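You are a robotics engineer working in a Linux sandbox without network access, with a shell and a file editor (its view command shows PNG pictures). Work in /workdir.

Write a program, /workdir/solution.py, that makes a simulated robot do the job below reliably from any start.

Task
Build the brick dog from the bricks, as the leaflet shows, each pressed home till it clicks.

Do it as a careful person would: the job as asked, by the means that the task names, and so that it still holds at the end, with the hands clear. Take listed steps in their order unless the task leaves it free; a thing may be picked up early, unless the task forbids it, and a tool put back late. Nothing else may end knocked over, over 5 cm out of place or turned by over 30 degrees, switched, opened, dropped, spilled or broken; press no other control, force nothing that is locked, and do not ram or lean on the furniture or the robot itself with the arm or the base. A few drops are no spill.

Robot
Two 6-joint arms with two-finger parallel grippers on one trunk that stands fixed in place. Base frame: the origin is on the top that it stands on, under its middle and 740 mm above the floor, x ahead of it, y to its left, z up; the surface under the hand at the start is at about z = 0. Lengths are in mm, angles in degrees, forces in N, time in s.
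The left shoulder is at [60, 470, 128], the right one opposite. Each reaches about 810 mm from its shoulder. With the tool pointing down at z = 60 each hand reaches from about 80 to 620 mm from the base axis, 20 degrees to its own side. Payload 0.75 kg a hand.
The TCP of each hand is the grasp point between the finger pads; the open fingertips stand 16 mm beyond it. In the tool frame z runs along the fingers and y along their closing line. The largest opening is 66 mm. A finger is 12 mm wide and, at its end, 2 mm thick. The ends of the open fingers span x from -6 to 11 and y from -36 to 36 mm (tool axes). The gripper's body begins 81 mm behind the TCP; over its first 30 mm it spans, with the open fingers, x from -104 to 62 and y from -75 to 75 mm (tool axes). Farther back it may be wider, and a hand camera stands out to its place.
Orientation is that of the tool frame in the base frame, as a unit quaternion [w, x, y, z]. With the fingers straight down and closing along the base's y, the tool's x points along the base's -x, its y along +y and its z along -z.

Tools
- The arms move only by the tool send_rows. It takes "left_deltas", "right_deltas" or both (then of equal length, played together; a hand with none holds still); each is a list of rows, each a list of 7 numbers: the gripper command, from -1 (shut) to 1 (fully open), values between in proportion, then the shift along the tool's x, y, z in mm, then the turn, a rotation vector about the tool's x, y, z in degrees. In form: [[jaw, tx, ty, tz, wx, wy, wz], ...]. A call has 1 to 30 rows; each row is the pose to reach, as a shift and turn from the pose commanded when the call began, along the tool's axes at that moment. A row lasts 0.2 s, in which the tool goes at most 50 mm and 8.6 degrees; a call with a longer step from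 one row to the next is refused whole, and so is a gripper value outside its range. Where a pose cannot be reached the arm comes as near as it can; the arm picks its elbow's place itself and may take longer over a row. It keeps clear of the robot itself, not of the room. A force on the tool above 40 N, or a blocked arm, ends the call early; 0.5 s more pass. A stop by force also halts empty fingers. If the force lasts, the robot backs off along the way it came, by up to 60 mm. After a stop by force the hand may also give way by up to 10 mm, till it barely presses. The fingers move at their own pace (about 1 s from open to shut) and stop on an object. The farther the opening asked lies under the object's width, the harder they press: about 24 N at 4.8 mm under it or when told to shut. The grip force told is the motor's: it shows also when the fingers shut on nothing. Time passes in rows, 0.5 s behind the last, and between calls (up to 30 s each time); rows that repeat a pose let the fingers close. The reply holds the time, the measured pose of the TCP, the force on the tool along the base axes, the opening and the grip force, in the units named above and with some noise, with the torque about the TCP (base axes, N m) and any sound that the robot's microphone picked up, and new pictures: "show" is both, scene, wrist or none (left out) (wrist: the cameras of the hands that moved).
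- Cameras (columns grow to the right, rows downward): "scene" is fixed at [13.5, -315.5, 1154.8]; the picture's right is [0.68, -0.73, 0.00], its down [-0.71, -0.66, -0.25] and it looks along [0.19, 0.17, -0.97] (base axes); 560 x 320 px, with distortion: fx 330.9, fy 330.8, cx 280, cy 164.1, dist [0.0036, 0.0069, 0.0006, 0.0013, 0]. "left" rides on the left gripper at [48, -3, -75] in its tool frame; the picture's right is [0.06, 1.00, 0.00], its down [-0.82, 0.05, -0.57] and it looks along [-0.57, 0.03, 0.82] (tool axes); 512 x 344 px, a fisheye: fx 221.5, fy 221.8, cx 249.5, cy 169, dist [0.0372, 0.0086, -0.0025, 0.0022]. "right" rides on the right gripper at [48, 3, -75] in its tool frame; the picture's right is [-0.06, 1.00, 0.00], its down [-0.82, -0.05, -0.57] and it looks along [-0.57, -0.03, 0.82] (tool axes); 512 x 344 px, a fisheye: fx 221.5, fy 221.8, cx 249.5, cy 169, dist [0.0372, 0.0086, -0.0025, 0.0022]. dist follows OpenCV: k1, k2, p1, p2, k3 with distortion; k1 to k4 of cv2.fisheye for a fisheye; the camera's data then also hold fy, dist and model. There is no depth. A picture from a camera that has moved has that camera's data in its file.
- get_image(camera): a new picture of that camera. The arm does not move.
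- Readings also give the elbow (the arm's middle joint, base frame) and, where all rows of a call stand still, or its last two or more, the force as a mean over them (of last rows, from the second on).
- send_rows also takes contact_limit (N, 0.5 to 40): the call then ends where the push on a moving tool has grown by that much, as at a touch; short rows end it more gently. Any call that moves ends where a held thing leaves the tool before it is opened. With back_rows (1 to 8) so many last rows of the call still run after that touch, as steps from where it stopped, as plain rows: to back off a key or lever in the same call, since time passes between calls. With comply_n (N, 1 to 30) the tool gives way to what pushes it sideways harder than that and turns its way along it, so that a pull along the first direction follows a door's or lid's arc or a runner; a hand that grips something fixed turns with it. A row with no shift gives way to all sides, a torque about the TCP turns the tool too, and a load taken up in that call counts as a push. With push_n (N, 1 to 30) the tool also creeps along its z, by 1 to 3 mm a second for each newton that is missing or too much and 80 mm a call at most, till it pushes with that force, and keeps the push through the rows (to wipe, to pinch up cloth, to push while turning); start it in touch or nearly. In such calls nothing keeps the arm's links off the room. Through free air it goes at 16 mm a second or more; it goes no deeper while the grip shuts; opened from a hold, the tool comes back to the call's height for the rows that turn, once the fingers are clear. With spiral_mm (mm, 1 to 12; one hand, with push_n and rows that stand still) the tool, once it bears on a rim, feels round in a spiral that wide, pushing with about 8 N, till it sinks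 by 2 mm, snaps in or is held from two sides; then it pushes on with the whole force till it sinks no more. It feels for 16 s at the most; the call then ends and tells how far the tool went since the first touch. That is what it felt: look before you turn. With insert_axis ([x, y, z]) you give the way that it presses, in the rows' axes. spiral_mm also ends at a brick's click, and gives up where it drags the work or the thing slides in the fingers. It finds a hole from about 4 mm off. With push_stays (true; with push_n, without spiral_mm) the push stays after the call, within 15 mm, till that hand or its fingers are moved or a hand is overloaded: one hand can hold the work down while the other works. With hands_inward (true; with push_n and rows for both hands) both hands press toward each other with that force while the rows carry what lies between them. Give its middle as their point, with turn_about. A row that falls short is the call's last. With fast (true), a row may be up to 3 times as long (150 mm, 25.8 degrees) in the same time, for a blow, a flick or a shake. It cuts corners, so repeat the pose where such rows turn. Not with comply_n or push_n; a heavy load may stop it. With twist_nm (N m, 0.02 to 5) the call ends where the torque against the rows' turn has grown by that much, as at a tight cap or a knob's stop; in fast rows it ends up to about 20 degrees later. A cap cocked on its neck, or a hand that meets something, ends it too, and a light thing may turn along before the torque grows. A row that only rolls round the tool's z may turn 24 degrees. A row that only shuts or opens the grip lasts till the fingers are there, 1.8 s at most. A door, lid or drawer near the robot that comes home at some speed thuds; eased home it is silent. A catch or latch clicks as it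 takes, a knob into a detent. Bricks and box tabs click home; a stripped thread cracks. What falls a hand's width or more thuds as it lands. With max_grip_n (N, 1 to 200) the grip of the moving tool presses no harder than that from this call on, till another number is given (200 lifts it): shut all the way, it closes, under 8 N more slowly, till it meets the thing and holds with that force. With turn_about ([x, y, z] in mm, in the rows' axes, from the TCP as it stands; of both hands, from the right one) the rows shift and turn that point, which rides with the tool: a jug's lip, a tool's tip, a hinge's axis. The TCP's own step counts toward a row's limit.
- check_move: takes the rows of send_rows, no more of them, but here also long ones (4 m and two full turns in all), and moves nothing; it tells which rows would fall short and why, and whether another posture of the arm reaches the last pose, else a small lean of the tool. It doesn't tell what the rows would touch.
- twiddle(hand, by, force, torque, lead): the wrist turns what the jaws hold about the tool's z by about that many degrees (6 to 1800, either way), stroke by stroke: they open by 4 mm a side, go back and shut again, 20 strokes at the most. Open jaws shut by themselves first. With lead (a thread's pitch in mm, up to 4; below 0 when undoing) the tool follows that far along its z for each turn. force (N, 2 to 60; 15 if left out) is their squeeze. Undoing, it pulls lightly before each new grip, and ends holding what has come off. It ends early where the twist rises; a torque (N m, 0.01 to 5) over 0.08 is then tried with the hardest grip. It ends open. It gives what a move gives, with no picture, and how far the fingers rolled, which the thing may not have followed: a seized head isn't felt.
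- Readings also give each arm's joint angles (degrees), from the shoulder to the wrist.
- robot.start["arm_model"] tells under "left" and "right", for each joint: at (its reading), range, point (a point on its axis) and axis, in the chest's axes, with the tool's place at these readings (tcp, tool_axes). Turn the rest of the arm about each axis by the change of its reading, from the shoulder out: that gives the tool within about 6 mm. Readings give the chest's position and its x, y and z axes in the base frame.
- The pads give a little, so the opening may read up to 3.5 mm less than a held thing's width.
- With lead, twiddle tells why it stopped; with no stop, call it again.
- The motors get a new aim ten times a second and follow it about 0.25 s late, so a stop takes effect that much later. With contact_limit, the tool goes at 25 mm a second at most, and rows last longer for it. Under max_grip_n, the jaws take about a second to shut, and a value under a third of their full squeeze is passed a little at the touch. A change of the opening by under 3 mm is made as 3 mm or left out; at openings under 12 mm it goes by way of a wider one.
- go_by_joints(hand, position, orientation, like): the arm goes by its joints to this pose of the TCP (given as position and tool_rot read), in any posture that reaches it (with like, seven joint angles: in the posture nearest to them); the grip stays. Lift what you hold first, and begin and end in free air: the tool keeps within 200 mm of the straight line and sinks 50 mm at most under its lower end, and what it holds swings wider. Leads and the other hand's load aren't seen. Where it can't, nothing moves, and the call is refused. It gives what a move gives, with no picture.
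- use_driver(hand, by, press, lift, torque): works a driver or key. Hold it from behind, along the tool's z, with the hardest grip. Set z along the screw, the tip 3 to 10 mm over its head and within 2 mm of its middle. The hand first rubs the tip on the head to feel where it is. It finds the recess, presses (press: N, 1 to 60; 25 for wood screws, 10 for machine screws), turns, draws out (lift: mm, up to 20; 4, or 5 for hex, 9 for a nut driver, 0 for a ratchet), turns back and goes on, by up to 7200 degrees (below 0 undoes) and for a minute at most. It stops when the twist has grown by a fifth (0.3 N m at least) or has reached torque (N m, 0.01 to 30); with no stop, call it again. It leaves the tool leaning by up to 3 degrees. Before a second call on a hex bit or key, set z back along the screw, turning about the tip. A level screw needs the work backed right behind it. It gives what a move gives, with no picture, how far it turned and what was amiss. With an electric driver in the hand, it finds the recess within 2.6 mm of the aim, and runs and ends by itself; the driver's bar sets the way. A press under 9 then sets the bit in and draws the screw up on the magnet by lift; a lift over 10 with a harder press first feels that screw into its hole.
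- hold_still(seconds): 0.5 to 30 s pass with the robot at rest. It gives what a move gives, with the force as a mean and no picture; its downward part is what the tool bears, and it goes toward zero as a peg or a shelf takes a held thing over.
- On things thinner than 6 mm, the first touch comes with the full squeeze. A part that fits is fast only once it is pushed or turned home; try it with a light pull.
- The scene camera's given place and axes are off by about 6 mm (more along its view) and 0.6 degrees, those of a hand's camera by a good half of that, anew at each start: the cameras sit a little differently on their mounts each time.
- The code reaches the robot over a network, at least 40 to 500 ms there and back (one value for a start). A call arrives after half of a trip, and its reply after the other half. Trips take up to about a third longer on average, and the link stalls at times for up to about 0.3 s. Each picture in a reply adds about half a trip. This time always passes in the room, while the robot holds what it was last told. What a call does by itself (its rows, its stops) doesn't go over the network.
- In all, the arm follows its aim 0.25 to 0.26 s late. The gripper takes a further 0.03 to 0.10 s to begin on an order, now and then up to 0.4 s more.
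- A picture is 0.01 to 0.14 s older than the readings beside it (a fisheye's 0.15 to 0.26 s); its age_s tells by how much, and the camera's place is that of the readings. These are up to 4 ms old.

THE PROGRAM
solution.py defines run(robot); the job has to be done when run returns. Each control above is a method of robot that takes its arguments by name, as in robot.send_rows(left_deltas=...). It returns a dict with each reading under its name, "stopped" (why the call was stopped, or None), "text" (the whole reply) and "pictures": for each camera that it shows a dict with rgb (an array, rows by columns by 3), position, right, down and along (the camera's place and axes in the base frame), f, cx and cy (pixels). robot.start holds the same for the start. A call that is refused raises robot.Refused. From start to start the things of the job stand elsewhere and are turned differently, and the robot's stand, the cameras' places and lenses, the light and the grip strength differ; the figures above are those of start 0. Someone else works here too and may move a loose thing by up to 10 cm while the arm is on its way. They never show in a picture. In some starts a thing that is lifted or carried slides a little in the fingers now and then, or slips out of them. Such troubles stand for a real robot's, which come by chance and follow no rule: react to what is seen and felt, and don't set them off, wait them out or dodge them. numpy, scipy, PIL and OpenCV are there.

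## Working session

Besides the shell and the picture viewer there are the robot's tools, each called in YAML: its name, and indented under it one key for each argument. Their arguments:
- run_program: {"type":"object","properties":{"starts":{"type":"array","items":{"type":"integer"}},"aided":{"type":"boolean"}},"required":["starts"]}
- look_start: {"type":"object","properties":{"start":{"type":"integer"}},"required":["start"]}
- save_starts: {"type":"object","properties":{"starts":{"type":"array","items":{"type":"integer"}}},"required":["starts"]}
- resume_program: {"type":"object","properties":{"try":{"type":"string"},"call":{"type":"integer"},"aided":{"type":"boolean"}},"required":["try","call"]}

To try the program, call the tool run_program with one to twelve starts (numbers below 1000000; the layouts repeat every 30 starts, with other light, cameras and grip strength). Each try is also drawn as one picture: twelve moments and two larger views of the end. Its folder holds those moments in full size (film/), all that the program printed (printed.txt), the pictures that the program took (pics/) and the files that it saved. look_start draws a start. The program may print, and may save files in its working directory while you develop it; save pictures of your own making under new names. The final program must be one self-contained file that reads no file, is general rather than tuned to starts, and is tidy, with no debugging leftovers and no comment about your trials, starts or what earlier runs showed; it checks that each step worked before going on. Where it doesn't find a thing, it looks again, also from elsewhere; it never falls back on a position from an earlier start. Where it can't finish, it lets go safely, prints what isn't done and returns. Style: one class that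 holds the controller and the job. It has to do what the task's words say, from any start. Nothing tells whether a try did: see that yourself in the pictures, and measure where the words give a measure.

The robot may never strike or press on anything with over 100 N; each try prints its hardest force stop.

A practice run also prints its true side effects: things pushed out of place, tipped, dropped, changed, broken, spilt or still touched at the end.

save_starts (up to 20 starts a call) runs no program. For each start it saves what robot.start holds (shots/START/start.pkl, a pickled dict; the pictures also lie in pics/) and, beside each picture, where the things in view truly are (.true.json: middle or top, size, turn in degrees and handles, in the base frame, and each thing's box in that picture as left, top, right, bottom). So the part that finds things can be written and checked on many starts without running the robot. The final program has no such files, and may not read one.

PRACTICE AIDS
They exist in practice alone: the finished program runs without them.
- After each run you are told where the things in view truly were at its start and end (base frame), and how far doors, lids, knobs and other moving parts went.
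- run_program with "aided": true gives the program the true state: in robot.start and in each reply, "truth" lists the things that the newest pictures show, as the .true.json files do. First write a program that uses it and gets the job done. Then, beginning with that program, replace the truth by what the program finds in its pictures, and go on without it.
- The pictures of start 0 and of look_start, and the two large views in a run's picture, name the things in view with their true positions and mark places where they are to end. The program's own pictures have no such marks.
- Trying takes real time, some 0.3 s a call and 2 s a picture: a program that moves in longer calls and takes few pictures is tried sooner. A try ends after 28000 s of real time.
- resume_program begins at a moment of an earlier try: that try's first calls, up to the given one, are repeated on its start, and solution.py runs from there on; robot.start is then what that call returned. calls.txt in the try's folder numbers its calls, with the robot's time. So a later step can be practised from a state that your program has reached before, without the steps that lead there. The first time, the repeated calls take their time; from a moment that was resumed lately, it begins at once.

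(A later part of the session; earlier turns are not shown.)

```bash
cd /workdir && cat src/j1.py
```

```text
    # Searching

    def survey(self):
        """Looks over the whole table with both hands."""
        views, self.surveys = [], self.surveys + 1
        if self.surveys > MOST_SURVEYS:
            raise Defeat('a piece is nowhere to be seen')
        for arm in self.arms[::-1]:
            for row, y in enumerate(SURVEY_ROWS[arm.hand]):
                for x, pitch in SURVEY_VIEWS[::-1 if row % 2 else 1]:
                    self.travel(arm, self.reach(arm, down(x, y, 230, 0) @ pose(rotation=turn(y=-pitch))))
                    views.append((self.scan(arm), arm.q))
        for view, q in views:
            view.camera = self.tool(view.arm, q) @ view.arm.mount
        self.feet, self.fence = [foot for view, _ in views for foot in sheet_feet(view, view.hidden)], (0, 0)
        self.loose = [t for t in self.loose if t.askew or distances(self.fixtures(), apply(self.place_of(t), UP[None] * 6)).min() > 0]

    def look_at(self, centre, heights, twist=0, arms=None):
        """Takes a hand over a point and scans from there. Returns the view, or None if no hand gets there."""
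        solids = self.obstacles()
        arms = arms or sorted(self.arms, key=lambda arm: np.linalg.norm(centre - arm.chain.shoulder))
        for arm, height, offset in product(arms, heights, (0, 45, -45, 90, -90, 135, -135, 180)):
            bearing = np.degrees(np.arctan2(*(centre - arm.chain.shoulder)[1::-1]))
            try:
                q = self.reach(arm, down(*centre[:2], height, bearing + offset + twist) @ pose((-10, 0, 0)), pivot=centre)
                if clearance(solids, self.tool(arm, q), self.load_points(arm)) > 12 and self.allowed(arm, self.tool(arm, q)):
                    self.travel(arm, q)
                    return self.scan(arm)
            except Setback:
                self.withdraw(arm)
        return None

    def find(self, kind):
        """Loose bricks of a kind. Looks closer, and then everywhere again, as long as there is none."""
        def promise(thing):
            distance = self.gap_to(thing, self.place_of(self.dog)[:3, 3])
            return -thing.misfits.get(kind, 3.5) - 2.5 * thing.looks - distance / 300 - 3 * thing.known * thing.detail ** 2
        for least in (-6, -9):
            for _ in range(15):
                found = [thing for thing in self.loose if thing.known and thing.kind == kind]
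                if found:
                    return found
                doubtful = max((thing for thing in self.loose if family(thing.kind) == family(kind)), key=promise, default=None)
                if doubtful is None or promise(doubtful) < least:
                    break
                doubtful.looks += 1
                self.look_at(self.place_of(doubtful)[:3, 3], (105, 140, 180, 230), 100 * (doubtful.looks - 1))
            if least == -6:
                self.survey()
        self.note_fall(kind, self.place_of(self.dog)[:3, 3], [])
        raise Setback('the %s stands nowhere on the table' % kind)

    def find_dog(self, arms=None):
        self.dog_seen = False
        for twist in (0, 120, 240) if self.dog else ():
            if not self.dog_seen:
                self.look_at(self.place_of(self.dog)[:3, 3], (230, 260), twist, arms)
        if not self.dog_seen:
            self.survey()
        if not self.dog_seen:
            raise Setback('the plate is not to be found')

    def note_fall(self, kind, point, others=None):
        """Notes that a brick lies somewhere near a point, and which things are not it."""
        others = [thing for thing in self.loose if thing.detail > 0] if others is None else others
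        self.fallen = Record(kind=kind, point=point * [1, 1, 0], others=others, ruled_out=[])

    def lose(self, arm):
        self.note_fall(arm.held.kind, self.tool(arm)[:3, 3])
        arm.held = None

    def spot_fallen(self, view, near, radius):
        """The best guess for the fallen brick among the patches of its colour that nothing else accounts for."""
        kind, dog, guesses = self.fallen.kind, self.place_of(self.dog), []
        hidden = cv2.dilate(self.hidden(view.arm, view, self.dog.parts[1:]), np.ones((5, 5), np.uint8))
        covers = self.covers(view.arm, inverse(view.camera))
        for blob in blobs(view, hidden, self.foot(), [family(kind)]):
            centre = on_level(view, blob.centre, 10)[0]
            area = blob.area * (np.linalg.norm(centre - view.camera[:3, 3]) / view.K[0, 0]) ** 2
            if (area < 150 or np.linalg.norm((centre - near)[:2]) > radius or not self.may_be_brick(view, centre)
                    or any(self.gap_to(thing, centre) < 12 for thing in self.fallen.others)):
                continue
            levels = {0.0} | {place[2, 3] + s.height + STUD_HEIGHT for s, place in self.dog.parts if distances(
                part_solids(s, dog @ place), on_level(view, blob.centre, place[2, 3] + s.height + 10)).min() < 18}
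            guess = fallen_guess(view, blob, kind, sorted(levels), covers)
            rivals = [g.score for g in identify(view, blob, covers, (5, 5, 2, 1, 1, 5)) if g.kind != kind]
            if guess and guess.fit.match > 0.3 and guess.score > max(rivals, default=0):
                guess.middle = apply(guess.place, mass_centre(kind))
                guesses += [guess] * all(np.linalg.norm(guess.middle - point) > 15 for point in self.fallen.ruled_out)
        return max(guesses, key=lambda guess: guess.score, default=None)

    def hunt(self):
        """Finds the brick that fell, however it has come to lie: from high up first, and then from close by."""
        point = self.fallen.point
        spots = [np.array([x, y, 0.0]) for x in (130, 290, 450) for y in range(-540, 400, 180)]
        for count, spot in enumerate([point] * 3 + sorted(spots, key=lambda spot: np.linalg.norm(spot - point))):
            view = self.look_at(spot, (170, 200, 230, 260), 120 * count * (count < 3))
            guess = view and self.spot_fallen(view, spot, 400)
            if guess is None:
                continue
            closer = []
            for twist in (0, 120, 240):
                view = self.look_at(guess.middle, guess.middle[2] + np.array([85, 115, 150, 190]), twist)
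                closer += filter(None, [view and self.spot_fallen(view, guess.middle, 60)])
                best = max(closer, key=lambda other: other.fit.match, default=None)
                if best and best.fit.match > (0.52, 0.46, 0.4)[twist // 120]:
                    return self.adopt(best)
            self.fallen.ruled_out.append(guess.middle)
        raise Defeat('the %s is nowhere to be seen' % self.fallen.kind)

    def adopt(self, guess):
        """Enters the fallen brick as found, on the table or wherever it lies."""
        others, self.fallen, step = self.fallen.others, None, self.steps[len(self.dog.parts) - 1]
        self.loose = [thing for thing in self.loose if any(thing is other for other in others)
                      or family(thing.kind) != family(guess.kind) or self.gap_to(thing, guess.middle) > 30]
        site = self.place_of(self.dog) @ step.site
        gaps = [inverse(site @ flat(0, 0, 0, yaw)) @ guess.place for yaw in range(0, 360, symmetry(step.kind))]
        if guess.kind == step.kind and any(lying_of(step.kind, site, gap).aside < 1.5 and abs(gap[2, 3]) < 4 for gap in gaps):
            self.dog.parts.append((shape(step.kind), step.site))
            return
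        thing = self.new_thing(guess.kind, guess.place)
        thing.known, thing.detail, thing.votes = True, 1.0, {guess.kind: 10.0}
        if guess.place[2, 2] < 0.997 or guess.place[2, 3] > 5:
            self.set_askew(thing, guess.place)
        self.loose.append(thing)

    # Planning

    def strain(self, arm, tool, width, solids):
        """How awkward it is to come down to a pose of the hand; infinite if it can't be done."""
        high = self.joints_for(arm, raised(tool, 27))
        q = None if high is None else self.joints_for(arm, tool, high)
        room = -1 if q is None else clearance(solids, raised(tool, 2), hand_points(width + 8))
        if room < 0.5:
            return np.inf
        stretch = np.linalg.norm(apply(tool, -WRIST * UP) - arm.chain.shoulder)
        return max(0, 4.5 - room) + (max(0, stretch - 560) / 22) ** 2 + (max(0, 230 - stretch) / 40) ** 2 + (abs(q[5]) / 165) ** 4

    def best_site(self, arm, step, held, width, solids):
        """The step's site, turned by the piece's symmetry to suit the hand's pose in the piece's frame."""
        sites = [step.site @ flat(0, 0, 0, yaw) for yaw in range(0, 360, symmetry(step.kind))]
        options = [(self.strain(arm, self.place_of(self.dog) @ site @ held, width, solids), site) for site in sites]
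        return min(options, key=lambda option: option[0])

    def best_pick(self, thing, solids, step=None, limit=np.inf, place=None):
        """The easiest grasp of a brick, or of it at another place; with a step, one that also sets it there."""
        best, banned = None, thing.banned if place is None else set()
        place = self.pose_of(thing) if place is None else place
        for way, arm in product(grasps(thing.kind) if place[2, 2] > 0.8 else righting_grasps(thing.kind, place[2, :3]), self.arms):
            if way.cost >= limit or (step and not way.level) or (arm.hand, way.key) in banned:
                continue
            cost = way.cost + 20 * (place @ way.tool)[2, 1] ** 2 + self.strain(arm, place @ way.tool, way.span, solids)
            if step and cost < limit:
                cost += self.best_site(arm, step, way.held, way.width, solids)[0]
            if cost < limit and not self.allowed(arm, place @ way.tool, (0, 50, 80)):
                banned.add((arm.hand, way.key))
            elif cost < limit:
                best, limit = Record(thing=thing, arm=arm, way=way, cost=cost), cost
        return best

    def easiest(self, step, solids):
        """What the step costs with the best of all grasps."""
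        best = np.inf
        for way, arm in product(grasps(step.kind), self.arms):
            if way.level and way.cost < best:
                best = min(best, way.cost + self.best_site(arm, step, way.held, way.width, solids)[0])
        return best

    def allowance(self, step, solids):
        """What the step may cost before it is better to put the brick down and take it anew."""
        return self.easiest(step, solids) + DETOUR * (1 + step.relays)

    def plan_pick(self, things, step=None):
        for goal in (step, None) if step else (None,):
            limit = self.allowance(goal, self.obstacles()) if goal else np.inf
            plans = [self.best_pick(thing, self.obstacles(thing), goal, limit) for thing in things]
            if any(plans):
                return min(filter(None, plans), key=lambda plan: plan.cost)
        for thing in things:
            thing.banned = set()
        self.look_at(self.place_of(things[0])[:3, 3], (140, 180, 230), 50 * things[0].looks)
        things[0].looks += 1
        raise Setback('there is no way to grasp the %s' % things[0].kind)

    def free_place(self, arm, step, lie):
        """A place on the table where this arm can put its brick and one arm can take it on to its step."""
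        thing, now = arm.held, self.obstacles()
        then = self.obstacles(later=self.steps[len(self.dog.parts) - 1:step.number])
        limit, best = self.allowance(step, then), None
        spots = np.array([(x, y, 5.0) for x in range(90, 440, 20) for y in range(-480, 180, 20)])
        spans = np.array([np.linalg.norm((spots - other.chain.shoulder)[:, :2], axis=1) for other in self.arms])
        site = apply(self.place_of(self.dog), step.site[:3, 3])
        builder = min(self.arms, key=lambda other: np.linalg.norm(site - other.chain.shoulder))
        far = spans[[other is arm or other is builder for other in self.arms]].max(0)
        room = np.minimum(distances([s for s in then if s is not TABLE], spots).min(0), 70 if lie is UPRIGHT else 100)
        worth = room - np.maximum(far - 480, 0) * 0.4 - np.linalg.norm(spots - self.tool(arm)[:3, 3], axis=1) * 0.03
        worth -= 1000 * ((room < 30) | (spans.min(0) < 235) | (np.linalg.norm(spots, axis=1) < 130))
        for rank, k in enumerate(np.argsort(-worth)[:80]):
            for yaw in range(0, 360, 30):
                place, bound = flat(*spots[k, :2], 0, yaw), best.cost if best else np.inf
                points = apply(place @ lie, brick_points(thing.kind))
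                if (k, yaw) in thing.banned or distances([s for s in now if s is not TABLE], points).min() < 14:
                    continue
                cost = self.strain(arm, place @ lie @ inverse(arm.grip), thing.width, now)
                if cost < bound and lie is UPRIGHT and limit < np.inf:
                    plan = self.best_pick(thing, then, step, min(bound - cost, limit), place)
                    cost += plan.cost if plan else limit + 10
                if cost < bound:
                    best = Record(place=place, cost=cost, key=(k, yaw))
            if best and best.cost < limit - DETOUR + 1.5 + 0.5 * rank:
                break
        if best is None:
            raise Setback('there is no free place on the table')
        thing.banned.add(best.key)
        return best.place

    # Fine moves

    def shake_in(self, arm, target, show=False):
        """Comes to rest at a pose. The joints stick, so they are shaken less and less, and their lead is learnt."""
        goal = self.reach(arm, target, arm.q)
        path = joint_path(arm.chain, arm.command, goal + arm.lead, 6)
        if not self.play(arm, path + [goal + arm.lead + (-1) ** k * (1 - k / 10) * DITHER for k in range(11)], show):
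            raise Setback('a move was stopped')
        arm.lead += 0.6 * (goal - arm.q)
        return pose_gap(target, self.tool(arm))

    def settle(self, arm, target, tolerance, tries=4):
        return any((np.abs(self.shake_in(arm, target)[:3]) < tolerance).all() for _ in range(tries))

    def set_jaw(self, arm, width):
        arm.jaw = float(np.clip(2 * width / OPENING - 1, -1, 1))
        self.play(arm, [arm.command] * 2)

    def roomy_opening(self, tool, width, solids):
        room = {extra: clearance(solids, raised(tool, 3), hand_points(width + extra)) for extra in (8, 11, 14, 17)}
        return width + max(room, key=lambda extra: min(room[extra], extra / 2))

    def lift(self, arm, height, show=False, first=25 * UP):
        """Raises the hand, beginning with the shift given."""
        shifts = first, first * [1, 1, 0] + height * UP
        self.follow(arm, [self.reach(arm, pose(shift) @ self.tool(arm), arm.q) for shift in shifts], 9, show)

    def withdraw(self, arm):
        """Gets the hand up into free air after something went wrong."""
        if arm.held and arm.width < arm.held.width - 6:
            self.lose(arm)
        here, higher = (clearance(self.obstacles(), raised(self.tool(arm), z), self.load_points(arm)) for z in (0, 40))
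        if self.tool(arm)[2, 3] < 220 and (here < min(15, higher - 2) or not arm.exact):
< truncated lines 250-300 >
... other for other in self.loose) or thing.kind != kind:
                return False
            if not thing.fresh and not self.sight(arm, view, thing, 2.0):
                self.doubt(thing)
                return False
            if np.abs(to_twist(inverse(before) @ self.pose_of(thing))).max() > 12:
                return False
        return True

    def doubt(self, thing):
        thing.known, thing.votes = False, {}
        if thing.askew:
            self.forget(thing)
            self.note_fall(thing.kind, self.place_of(thing)[:3, 3])

    def pick(self, things, step=None):
        """Goes to the best of the bricks and takes it. Returns the arm, or None if the close look changed the plan."""
        def above(height):
            return raised(self.pose_of(thing) @ way.tool, height)
        plan = self.plan_pick(things, step)
        arm, thing, way = plan.arm, plan.thing, plan.way
        thing.banned.add((arm.hand, way.key))
        if not self.approach(plan):
            thing.banned.discard((arm.hand, way.key))
            return None
        solids, thin = self.obstacles(thing), shape(thing.kind).height == PLATE
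        if self.strain(arm, above(0), way.span, solids) == np.inf:
            return None
        opening = self.roomy_opening(above(0), way.span, solids)
        arm.jaw = 2 * opening / OPENING - 1
        top = apply(self.pose_of(thing), hull_points(thing.kind))[:, 2].max() - apply(above(0), TIP)[2]
        self.follow(arm, [self.reach(arm, above(max(top, 16) + 11), arm.q)], 12)
        self.shake_in(arm, above(top + 6.5), show=True)
        before = self.pose_of(thing)
        if not self.sight(arm, self.look(arm), thing) or np.abs(to_twist(inverse(before) @ self.pose_of(thing))).max() > 4 + 4 * thing.askew:
            raise Setback('the %s is not under the fingers' % thing.kind)
        if not self.settle(arm, above(0), (2, 2, 0.8 if thin else 1.5)) and abs(pose_gap(above(0), self.tool(arm))[2]) > 3:
            raise Setback('the fingers do not get down beside the %s' % thing.kind)
        slid = (inverse(self.tool(arm)) @ self.pose_of(thing) - inverse(way.tool))[:3, 3] * [1, 0, 1]
        arm.grip = pose(slid) @ inverse(way.held)
        self.set_jaw(arm, 0)
        if abs(arm.width - way.width + 1) > 4:
            self.set_jaw(arm, opening)
            raise Setback('the fingers missed the %s' % thing.kind)
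        self.forget(thing)
        arm.held, thing.width, thing.match, thing.failures = thing, way.width, 0.6, 0
        thing.askew, thing.parts = False, [(shape(thing.kind), UPRIGHT)]
        points, solids = self.load_points(arm), [s for s in solids if s is not TABLE]
        shifts = [np.array([*radius * direction, 4]) for radius in (3, 6) for direction in COMPASS[::2]]
        self.lift(arm, 30, True, max([4 * UP] + shifts, key=lambda s: min(clearance(solids, pose(s) @ self.tool(arm), points), 4)))
        self.check_grip(arm, self.look(arm))
        return arm

    def release(self, arm, solids, first=25 * UP):
        opening, arm.held = self.roomy_opening(self.tool(arm), arm.held.width, solids), None
        self.set_jaw(arm, opening)
        self.lift(arm, 40, first=first)
        arm.jaw = 1.0

    def put_down(self, arm, step):
        """Puts the held brick on the table, as near upright as can be."""
        def over(height):
            return raised(place @ lie @ inverse(arm.grip), height)
        thing, lie = arm.held, best_release(arm.held.kind, arm.grip, arm.held.width).lie
        place = self.free_place(arm, step, lie)
        self.travel(arm, self.reach(arm, over(45)))
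        self.check_grip(arm, self.scan(arm))
        solids = self.obstacles()
        if self.strain(arm, over(1), thing.width, solids) == np.inf:
            raise Setback('the place on the table is not free')
        self.follow(arm, [self.reach(arm, over(12), arm.q)], 12)
        self.settle(arm, over(0), (5, 5, 1.5), 3)
        if lie is UPRIGHT and not thing.failures:
            self.set_place(thing, self.tool(arm) @ arm.grip, 2.0)
            thing.banned = set()
            self.loose.append(thing)
        else:
            self.note_fall(thing.kind, place[:3, 3])
        self.release(arm, solids, 25 * UP if lie is UPRIGHT else -35 * self.tool(arm)[:3, 2])

    def take_stock(self, arm, site, looseness=1.0):
        """Sees the dog and the held brick in one picture. Returns how the brick lies from its site."""
        view = self.look(arm)
        self.check_grip(arm, view)
        self.dog_seen = self.spot_dog(arm, view, looseness)
        return lying_of(arm.held.kind, site, inverse(self.dog.seen @ site) @ self.tool(arm) @ arm.grip)

    def over_site(self, arm, site, height, shift=(0, 0)):
        return self.dog.seen @ pose((*shift, height)) @ site @ inverse(arm.grip)

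    def bring(self, arm, step, site):
        """Brings the held brick close over its site in three looks. Returns whether the plan still holds."""
        for height in (55, 30, 15):
            if height > 15:
                self.dog.seen = self.place_of(self.dog)
                self.travel(arm, self.reach(arm, self.over_site(arm, site, height, 3 * step.away)))
            elif self.strain(arm, self.over_site(arm, site, 0), arm.held.width, self.obstacles()) == np.inf:
                arm.held.failures += 1
                return False
            else:
                if step.away.any():
                    self.shake_in(arm, self.over_site(arm, site, 29, 4 * step.away))
                self.follow(arm, [self.reach(arm, self.over_site(arm, site, height, 4 * step.away), arm.q)], 5, show=True)
            before = self.dog.seen
            self.take_stock(arm, site, 0.1 if height > 15 else 1.0)
            if not self.dog_seen:
                raise Setback('the plate is not where it was')
            if np.abs(to_twist(inverse(before) @ self.dog.seen)).max() > 12:
                return False
        return True

    def attach(self, arm, step, site):
        """Sets the held brick on its studs, presses it and lets go. Where it lands on the studs' tops, it tries again."""
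        sounds, bias = self.sounds, np.zeros(2)
        for attempt in range(8):
            aim = 0.7 * COMPASS[7 * attempt % 24] * (attempt > 3) - 0.6 * step.away - bias
            self.touch_down(arm, *(self.over_site(arm, site, STUD_HEIGHT, aim + k * step.away) for k in (0, 3)))
            lying = self.take_stock(arm, site)
            if lying.above < STUD_HEIGHT + 1:
                bias = np.clip(bias + 0.3 * lying.shift, -1, 1)
            for aside in (1.3, 0.5):
                if self.sounds > sounds or lying.aside > aside:
                    break
                force = self.press(arm, lying.above, 29 if lying.aside < 0.5 else 16, 29, step.overhangs)
                lying = lying if self.sounds > sounds else self.take_stock(arm, site)
                if force > 26 or lying.above < 1:
                    break
            caught = self.sounds > sounds or (lying.above < 3.3 and lying.aside < 1) or (lying.above < 4.2 and lying.aside < 0.5)
            if not caught:
                landed = arm.q
                self.follow(arm, [self.reach(arm, self.over_site(arm, site, 15, 3 * step.away), arm.q)], 5, show=True)
                self.take_stock(arm, site)
                caught = not self.dog_seen  # the plate has come up with the brick
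                if caught:
                    self.follow(arm, [landed], 3)
            if caught:
                solids = self.obstacles()
                self.dog.parts.append((shape(step.kind), step.site))
                return self.release(arm, solids)
        arm.held.failures += 2
        raise Setback('the %s does not find its studs' % step.kind)

    def standing(self, arm, step):
        """How the piece of a step lies on the dog, or None if it isn't there."""
        view = self.look(arm)
        self.dog_seen = self.spot_dog(arm, view, 1.0)
        if not self.dog_seen:
            raise Setback('the plate is not where it was')
        T = inverse(view.camera) @ self.dog.seen @ step.site
        covers = finger_covers(inverse(arm.mount @ T), arm.width)
        covers += [(s, inverse(step.site) @ place) for s, place in self.dog.parts[1:] if place is not step.site]
        fits = [fit_edges(view, T @ pose(shift), [(shape(step.kind), UPRIGHT)], covers, (2, 2, 3, 2, 2, 2))
                for shift in ((0, 0, 0), (0, 0, 3), (2, 0, 0), (-2, 0, 0), (0, 2, 0), (0, -2, 0))]
        fit = max(fits, key=lambda fit: fit.match)
        return lying_of(step.kind, step.site, inverse(T) @ fit.T) if fit.match > 0.33 else None

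    def push_home(self, step):
        """Pushes with the fingertips on a piece that has not clicked, or on the head after its joint has popped."""
        def cost(option):
            arm, tool = option
            return self.strain(arm, raised(self.place_of(self.dog) @ tool, 3), opening - 8, solids) - 40 * (-1 - tool[2, 2])
        necks = [other for other in self.steps[:step.number + 1] if other.on_neck]
        pushed = necks[-1] if necks and self.pops and step.pushes % 2 == 0 else step
        (tools, opening), solids = pushing_poses(pushed), self.obstacles()
        arm, tool = min(product(self.arms, tools), key=cost)
        self.travel(arm, self.reach(arm, raised(self.place_of(self.dog) @ tool, 30)))
        lying, before = self.standing(arm, pushed), self.place_of(self.dog)
        if pushed is step and (lying is None or lying.aside > (5 if self.pops else 1.5)):
            self.dog.parts.pop()
            self.note_fall(step.kind, (before @ step.site)[:3, 3])
            raise Setback('the %s has come off again' % step.kind)
        arm.jaw = 2 * opening / OPENING - 1
        target, above = self.dog.seen @ tool, max(lying.above, 0) if lying else 1.0
        self.follow(arm, [self.reach(arm, raised(target, 15), arm.q)], 5)
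        self.touch_down(arm, raised(target, above), raised(target, above))
        self.press(arm, above + 1, 38, 38)
        step.pushes += 1
        if lying and lying.above < 0.8 and step.pushes > (3 if self.pops else 1):
            self.joints = step.number + 1
        self.lift(arm, 30)
        arm.jaw = 1.0

    # The job

    def make_room(self, step):
        """Moves aside a brick that would be too hard to grasp once the dog beside it has grown. Returns whether it did."""
        for thing in self.loose:
            uses = [later for later in self.steps[step.number + 1:] if thing.known and later.kind == thing.kind]
            if not uses or thing.looks > 5 or self.gap_to(thing, self.place_of(self.dog)[:3, 3]) > 200:
                continue
            now, then = (self.best_pick(thing, self.obstacles(thing, self.steps[step.number:end]))
                         for end in (step.number, min(step.number + 1, uses[-1].number)))
            if now and (then is None or then.cost > now.cost + 3):
                thing.looks += 2
                arm = self.pick([thing])
                if arm:
                    self.put_down(arm, uses[-1])
                return True
        return False

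    def deliver(self, arm, step):
        """Builds the held brick in if it is the step's and the grip suits, or else puts it down."""
        thing, solids = arm.held, self.obstacles()
        thing.failures += 2 * (thing.match < 0.35)
        if thing.kind == step.kind and thing.failures < 2 and arm.grip[2, 2] < -0.79 and abs(arm.grip[1, 2]) < 0.07:
            cost, site = self.best_site(arm, step, inverse(arm.grip), thing.width, solids)
            if cost < self.allowance(step, solids) + 1:
                if self.bring(arm, step, site):
                    self.attach(arm, step, site)
                return
        self.put_down(arm, next((later for later in self.steps[step.number:] if later.kind == thing.kind), step))
        step.relays += thing.kind == step.kind

    def advance(self, step):
        """Does the next thing that the step needs."""
        arm = next((arm for arm in self.arms if arm.held), None)
        askew = [thing for thing in self.loose if thing.askew]
        if not self.dog_seen:
            self.find_dog(arm and [arm])
        elif arm:
            self.deliver(arm, step)
        elif self.fallen:
            self.hunt()
        elif len(self.dog.parts) > step.number + 1:
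            self.push_home(step)
        elif askew:
            self.pick(askew, step if askew[0].kind == step.kind else None)
        elif not self.make_room(step):
            self.pick(self.find(step.kind), step)

    def choose_direction(self):
        """The plate is the same either way round: the dog faces the way that is easier to build."""
        totals = []
        for _ in range(2):
            self.state[self.dog.slots[2]] += 180
            totals.append(sum(min(20, self.easiest(step, self.obstacles(later=self.steps[:step.number]))) for step in self.steps))
        self.state[self.dog.slots[2]] += 180 * (totals[0] < totals[1])

    def persist(self, action, finished, what):
        """Repeats an action until something holds, getting the hands clear after each setback."""
        troubled = False
        for _ in range(MOST_ATTEMPTS):
            try:
                for arm in self.arms if troubled else ():
                    self.withdraw(arm)
                if finished():
                    return
                troubled = False
                action()
            except (Setback, self.robot.Refused) as trouble:
                self.report(trouble)
                troubled = True
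        if not finished():
            raise Defeat('gave up on ' + what)

    def is_done(self, step):
        return len(self.dog.parts) > step.number + 1 and self.joints > step.number

    def build(self):
        self.persist(self.find_dog, lambda: self.dog_seen, 'finding the plate')
        self.choose_direction()
        for step in self.steps:
            self.joints, self.pops = step.number, 0
            self.persist(lambda: self.advance(step), lambda: self.is_done(step), 'the ' + step.kind)

    def clear_away(self):
        """Puts down what a hand still holds and parks both arms."""
        for arm in self.arms:
            self.withdraw(arm)
            if arm.held:
                self.put_down(arm, self.steps[len(self.dog.parts) - 1])
        for arm in self.arms:
            self.park(arm)

    def report(self, trouble):
        print('Trying again:', trouble)

    def work(self):
        try:
            self.build()
            print('The dog is built, and every piece has been pressed home.')
        except Defeat as defeat:
            missing = self.steps[min(self.joints, len(self.dog.parts) - 1) if self.dog else 0:]
            print('Not finished: %s. Not on yet: %s.' % (defeat, ', '.join(step.kind for step in missing)))
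        try:
            self.persist(self.clear_away, lambda: all(arm.parked for arm in self.arms), 'parking the arms')
        except Defeat as defeat:
            print('Not finished: %s.' % defeat)
```

```bash
cd /workdir && sed -n 248,302p src/j1.py; echo ------; cat src/x_ears.py; cat src/z0.py; cat src/dev_tail.py
```

```text
        here, higher = (clearance(self.obstacles(), raised(self.tool(arm), z), self.load_points(arm)) for z in (0, 40))
        if self.tool(arm)[2, 3] < 220 and (here < min(15, higher - 2) or not arm.exact):
            self.lift(arm, 40)
        if not arm.held:
            arm.jaw = 1.0

    def press(self, arm, above, first, most, gently=False):
        """Pushes straight down on a brick that stands so far above its seat, harder step by step, then eases off.
        Ends at a sound, where something gives way, or at a force: the first until the studs are in, then the most."""
        start, sounds, force = self.tool(arm), self.sounds, 0
        for _ in range(20):
            force = max(force, arm.push)
            depth = start[2, 3] - self.tool(arm)[2, 3]
            goal = self.joints_for(arm, raised(start, -depth), arm.q)
            limit = most if above - depth < 3.4 else first
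            if self.sounds > sounds or goal is None or depth > above + (0.6 if gently else 2) or arm.push > limit:
                break
            torque = -forward(arm.chain, arm.q)[1][2] * 180 / np.pi * (2.5 if gently else 5)
            if not self.play(arm, [arm.command + torque / STIFFNESS + 0.5 * (goal - arm.q)]):
                break
        self.play(arm, joint_path(arm.chain, arm.command, arm.q + resting_lead(arm.chain, arm.q), 8) or [arm.command])
        return force

    def touch_down(self, arm, target, beside):
        """Lands on a pose: all joints but the shoulder are shaken to their last angles just above it, coming from
        beside it, until they are right; then the shoulder alone lowers the hand."""
        goal, start = (self.joints_for(arm, T, arm.q) for T in (target, beside))
        if goal is None or start is None:
            raise Setback('the site is out of reach')
        J = forward(arm.chain, goal)[1]
        rise = np.eye(6)[1] / J[2, 1]
        lead = resting_lead(arm.chain, goal, -1)
        for count in range(8):
            path = [goal + 4 * rise + lead + (1 - k / 10) * ((-1) ** k * DITHER + start - goal) for k in range(11)]
            if not self.play(arm, joint_path(arm.chain, arm.command, path[0], 4)[:-1] + path):
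                raise Setback('a move was stopped')
            height = J[2] @ (arm.q - goal)
            miss = arm.q - goal - height * rise
            if np.linalg.norm(J[:2] @ miss) < 0.45 + 0.04 * count:
                break
            lead -= miss * [1, 0, 1, 1, 1, 1] / (count + 1.5)
        self.play(arm, list(np.linspace(arm.command, arm.command - height * rise + [0, 0.35, 0, 0, 0, 0], 6)[1:]), show=True)

    # Handling

    def approach(self, plan):
        """Brings the hand over the brick in two looks. Returns whether the brick is still where the plan had it."""
        arm, thing, kind = plan.arm, plan.thing, plan.thing.kind
        for height in (80, 50):
            before = self.pose_of(thing)
            self.travel(arm, self.reach(arm, raised(before @ plan.way.tool, height), pivot=before[:3, 3]))
            view = self.scan(arm)
            if not any(thing is other for other in self.loose) or thing.kind != kind:
                return False
            if not thing.fresh and not self.sight(arm, view, thing, 2.0):
------

LEAFLET=(('white 2x4',2,0,1,0),('orange 2x4',1,0,4,90),('orange 2x2',1,0,7,0),('black slope',1,-2,7,-90),('black slope',1,2,7,90))
_press=Dev.press
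def press(self,arm,above,first,most,gently=False):
    if gently and len(self.dog.parts)==5: self.say('seat only'); _press(self,arm,above,4,4,gently); return 27
    return _press(self,arm,above,first,most,gently)
Dev.press=press

def run(robot):
    BrickDog(robot).work()

import pickle, time, traceback, base64, zlib
np.set_printoptions(suppress=True, precision=2, linewidth=160)
def brief(r):
    return [l[:230] for l in r['text'].split('\n') if not l.startswith(('left_','right_','chest','t:','truth','right joints','left joints','stops so far'))]
OUT=open('dev.txt','w'); RESUME=None
class Counting:
    def __init__(self,robot): self.r=robot; self.n=0; self.asks=0; self.start=robot.start; self.Refused=robot.Refused
    def __getattr__(self,name):
        def f(**k):
            self.n+=1; self.asks+=name=='check_move'
            return getattr(self.r,name)(**k)
        return f
class Dev(BrickDog):
    def __init__(self, robot):
        self.log=[]; self.t=0; self.forces=[]; self.snaps={}; robot=Counting(robot); self.robot=robot
        if RESUME:
            robot.n,d=pickle.loads(zlib.decompress(base64.b64decode(RESUME))); self.__dict__.update(d); self.pictures={}; self.reply={}
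        else: super().__init__(robot)
    @property
    def calls(self): return self.robot.n
    def say(self,*a): print('[%d %.0f]'%(self.calls,self.t),*a,file=OUT,flush=True)
    def read(self, reply):
        super().read(reply); self.t=reply['t']; self.reply=reply
        b=brief(reply)
        if self.calls>0 and (b and b!=['heard: click'] or reply['stopped']): self.say('  reply',b)
    def advance(self,step):
        self.snaps[self.calls]=zlib.compress(pickle.dumps((self.calls,{k:v for k,v in self.__dict__.items() if k not in('robot','log','snaps','pictures','reply')})))
        super().advance(step)
    def build(self):
        if not RESUME: return super().build()
        first=min(self.joints,len(self.dog.parts)-1)
        for step in self.steps[first:]:
            if step.number>first: self.joints,self.pops=step.number,0
            self.persist(lambda: self.advance(step), lambda: self.is_done(step), 'the ' + step.kind)
    def is_done(self,step):
        r=super().is_done(step)
        if r: self.say('DONE',step.number,step.kind,'pushes',step.pushes,'pops',self.pops,'asks',self.robot.asks)
        return r
    def look(self, arm):
        if arm.hand not in self.pictures:
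            self.pictures[arm.hand]=self.robot.get_image(camera=arm.hand)['pictures'][arm.hand]
        p=dict(self.pictures[arm.hand]); v=super().look(arm)
        p['rgb']=cv2.imencode('.png',p['rgb'])[1]
        self.log.append(dict(picture=p,camera=v.camera.copy(),hand=arm.hand,q=arm.q.copy(),tool=self.tool(arm),mount=arm.mount,width=arm.width,t=self.t,call=self.calls,fits=[],
                             held=arm.held and arm.held.kind,grip=getattr(arm,'grip',None),who=[f.name for f in traceback.extract_stack()[-5:-1]],foot=self.foot(),
                             fallen=self.fallen and self.fallen.kind,dog=self.dog and (self.place_of(self.dog),len(self.dog.parts)),truth=self.reply.get('truth')))
        return v
    def measure(self, arm, view, thing, T, slack=None):
        f=super().measure(arm, view, thing, T, slack)
        self.log[-1]['fits'].append((thing.kind,f.match,f.count,f.T,f.uv.astype(np.float32))); return f
    def update(self, arm, view, thing, fit):
        before=self.state[thing.slots].copy(); ok=super().update(arm, view, thing, fit)
        self.log[-1]['camera']=view.camera.copy()
        if not ok: self.say('  rejected',thing.kind,round(fit.match,2),fit.count,to_twist(inverse(self.place_of(thing))@view.camera@fit.T))
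        elif thing is self.dog and np.abs(before-self.state[thing.slots]).max()>5: self.say('  dog moved',before,self.state[thing.slots])
        return ok
    def report(self,trouble): self.say('SETBACK',trouble)
    def check_grip(self,arm,view):
        g=arm.grip; f=super().check_grip(arm,view); d=to_twist(arm.grip@inverse(g)); d[:3]=arm.grip[:3,3]-g[:3,3]
        self.log[-1]['fits'].append(('held',f.match,f.count,f.T,f.uv.astype(np.float32)))
        if np.abs(d).max()>1.2 or f.match<.45: self.say('  grip %.2f %d'%(f.match,f.count),d)
        return f
    def take_stock(self,arm,site,looseness=1.0):
        l=super().take_stock(arm,site,looseness)
        if not self.dog_seen: self.say('  UNSEEN dog',[(f[0],round(f[1],2),f[2]) for f in self.log[-1]['fits']])
        if l.above<9: self.say('  lying aside %.2f above %.2f'%(l.aside,l.above),to_twist(l.gap),'F',arm.push,'n',getattr(self,'tries',0),'m %.2f %.2f'%(self.log[-1]['fits'][0][1],self.log[-1]['fits'][-1][1]))
        return l
    def press(self,arm,*a):
        self.forces=[]; z=self.tool(arm)[2,3]; c=self.joints; r=super().press(arm,*a)
        self.say('  press',' '.join('%.0f/%.1f%s'%(f,z-h,s) for f,h,s in self.forces)); return r
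    def play(self,arm,path,show=False):
        r=super().play(arm,path,show); self.forces=self.forces[-40:]+[(arm.push,float(self.tool(arm)[2,3]),''.join(re.findall('heard:(.*)',self.reply['text'])))]; return r
    def touch_down(self,arm,target,beside):
        c=self.calls; super().touch_down(arm,target,beside); self.tries=self.calls-c-1
    def plan_pick(self,things,step=None):
        p=super().plan_pick(things,step); T=self.pose_of(p.thing)@p.way.tool
        self.say('plan',p.thing.kind,self.state[p.thing.slots],p.arm.hand,'cost %.1f/%.1f'%(p.cost,p.way.cost),p.way.key,'ASKEW %s'%self.pose_of(p.thing)[2] if p.thing.askew else ''); return p
    def put_down(self,arm,step):
        r=best_release(arm.held.kind,arm.grip,arm.held.width); self.say('put down',arm.held.kind,'' if r.lie is UPRIGHT else ('FLIP',r.lie[2],round(r.cost,1)))
        super().put_down(arm,step); self.say('  at',self.tool(arm)[:3,3])
    def look_at(self,centre,heights,twist=0,arms=None): self.say('look at',centre[:2],round(heights[0])); return super().look_at(centre,heights,twist,arms)
    def survey(self):
        super().survey(); self.say('SURVEYED known',sum(t.known for t in self.loose),'unknown',sum(not t.known for t in self.loose),'foot',np.round(self.foot() or 0))
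    def standing(self,arm,step):
        l=super().standing(arm,step); self.say('TOP PRESS',step.number,'standing',l and to_twist(l.gap)); return l
    def spot_fallen(self,view,near,radius):
        g=super().spot_fallen(view,near,radius)
        if g: self.log[-1]['fits'].append(('FALLEN',g.fit.match,g.fit.count,g.fit.T,g.fit.uv.astype(np.float32)))
        self.say('  fallen?',g and (g.middle,g.place[2],round(g.fit.match,2),round(g.score,1))); return g
    def is_gone(self,view,thing):
        g=super().is_gone(view,thing)
        if g and thing.known: self.say('  gone',thing.kind,self.state[thing.slots],thing.noticed)
        return g
    def settle(self,arm,target,tolerance,tries=4):
        c=self.calls; r=super().settle(arm,target,tolerance,tries)
        if not r: self.say('  settle',r,self.calls-c,pose_gap(target,self.tool(arm)))
        return r
    def inventory(self):
        return [(t.kind,t.known,self.state[t.slots].round(1).tolist(),round(t.detail,2),{k:round(v,2) for k,v in t.votes.items()}) for t in self.loose]
    def save(self):
        pickle.dump(dict(log=self.log,loose=self.inventory(),dog=self.dog and self.state[self.dog.slots]),open('log.pkl','wb'))
        pickle.dump(self.snaps,open('snaps.pkl','wb'))

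def run(robot):
    J=Dev(robot); t0=time.process_time()
    try: J.work()
    except Exception: J.say(traceback.format_exc())
    finally: J.save()
    print('parts',J.dog and len(J.dog.parts)-1,'joints',J.joints,'sounds',J.sounds,'t',J.t,'cpu %.0f'%(time.process_time()-t0))
```

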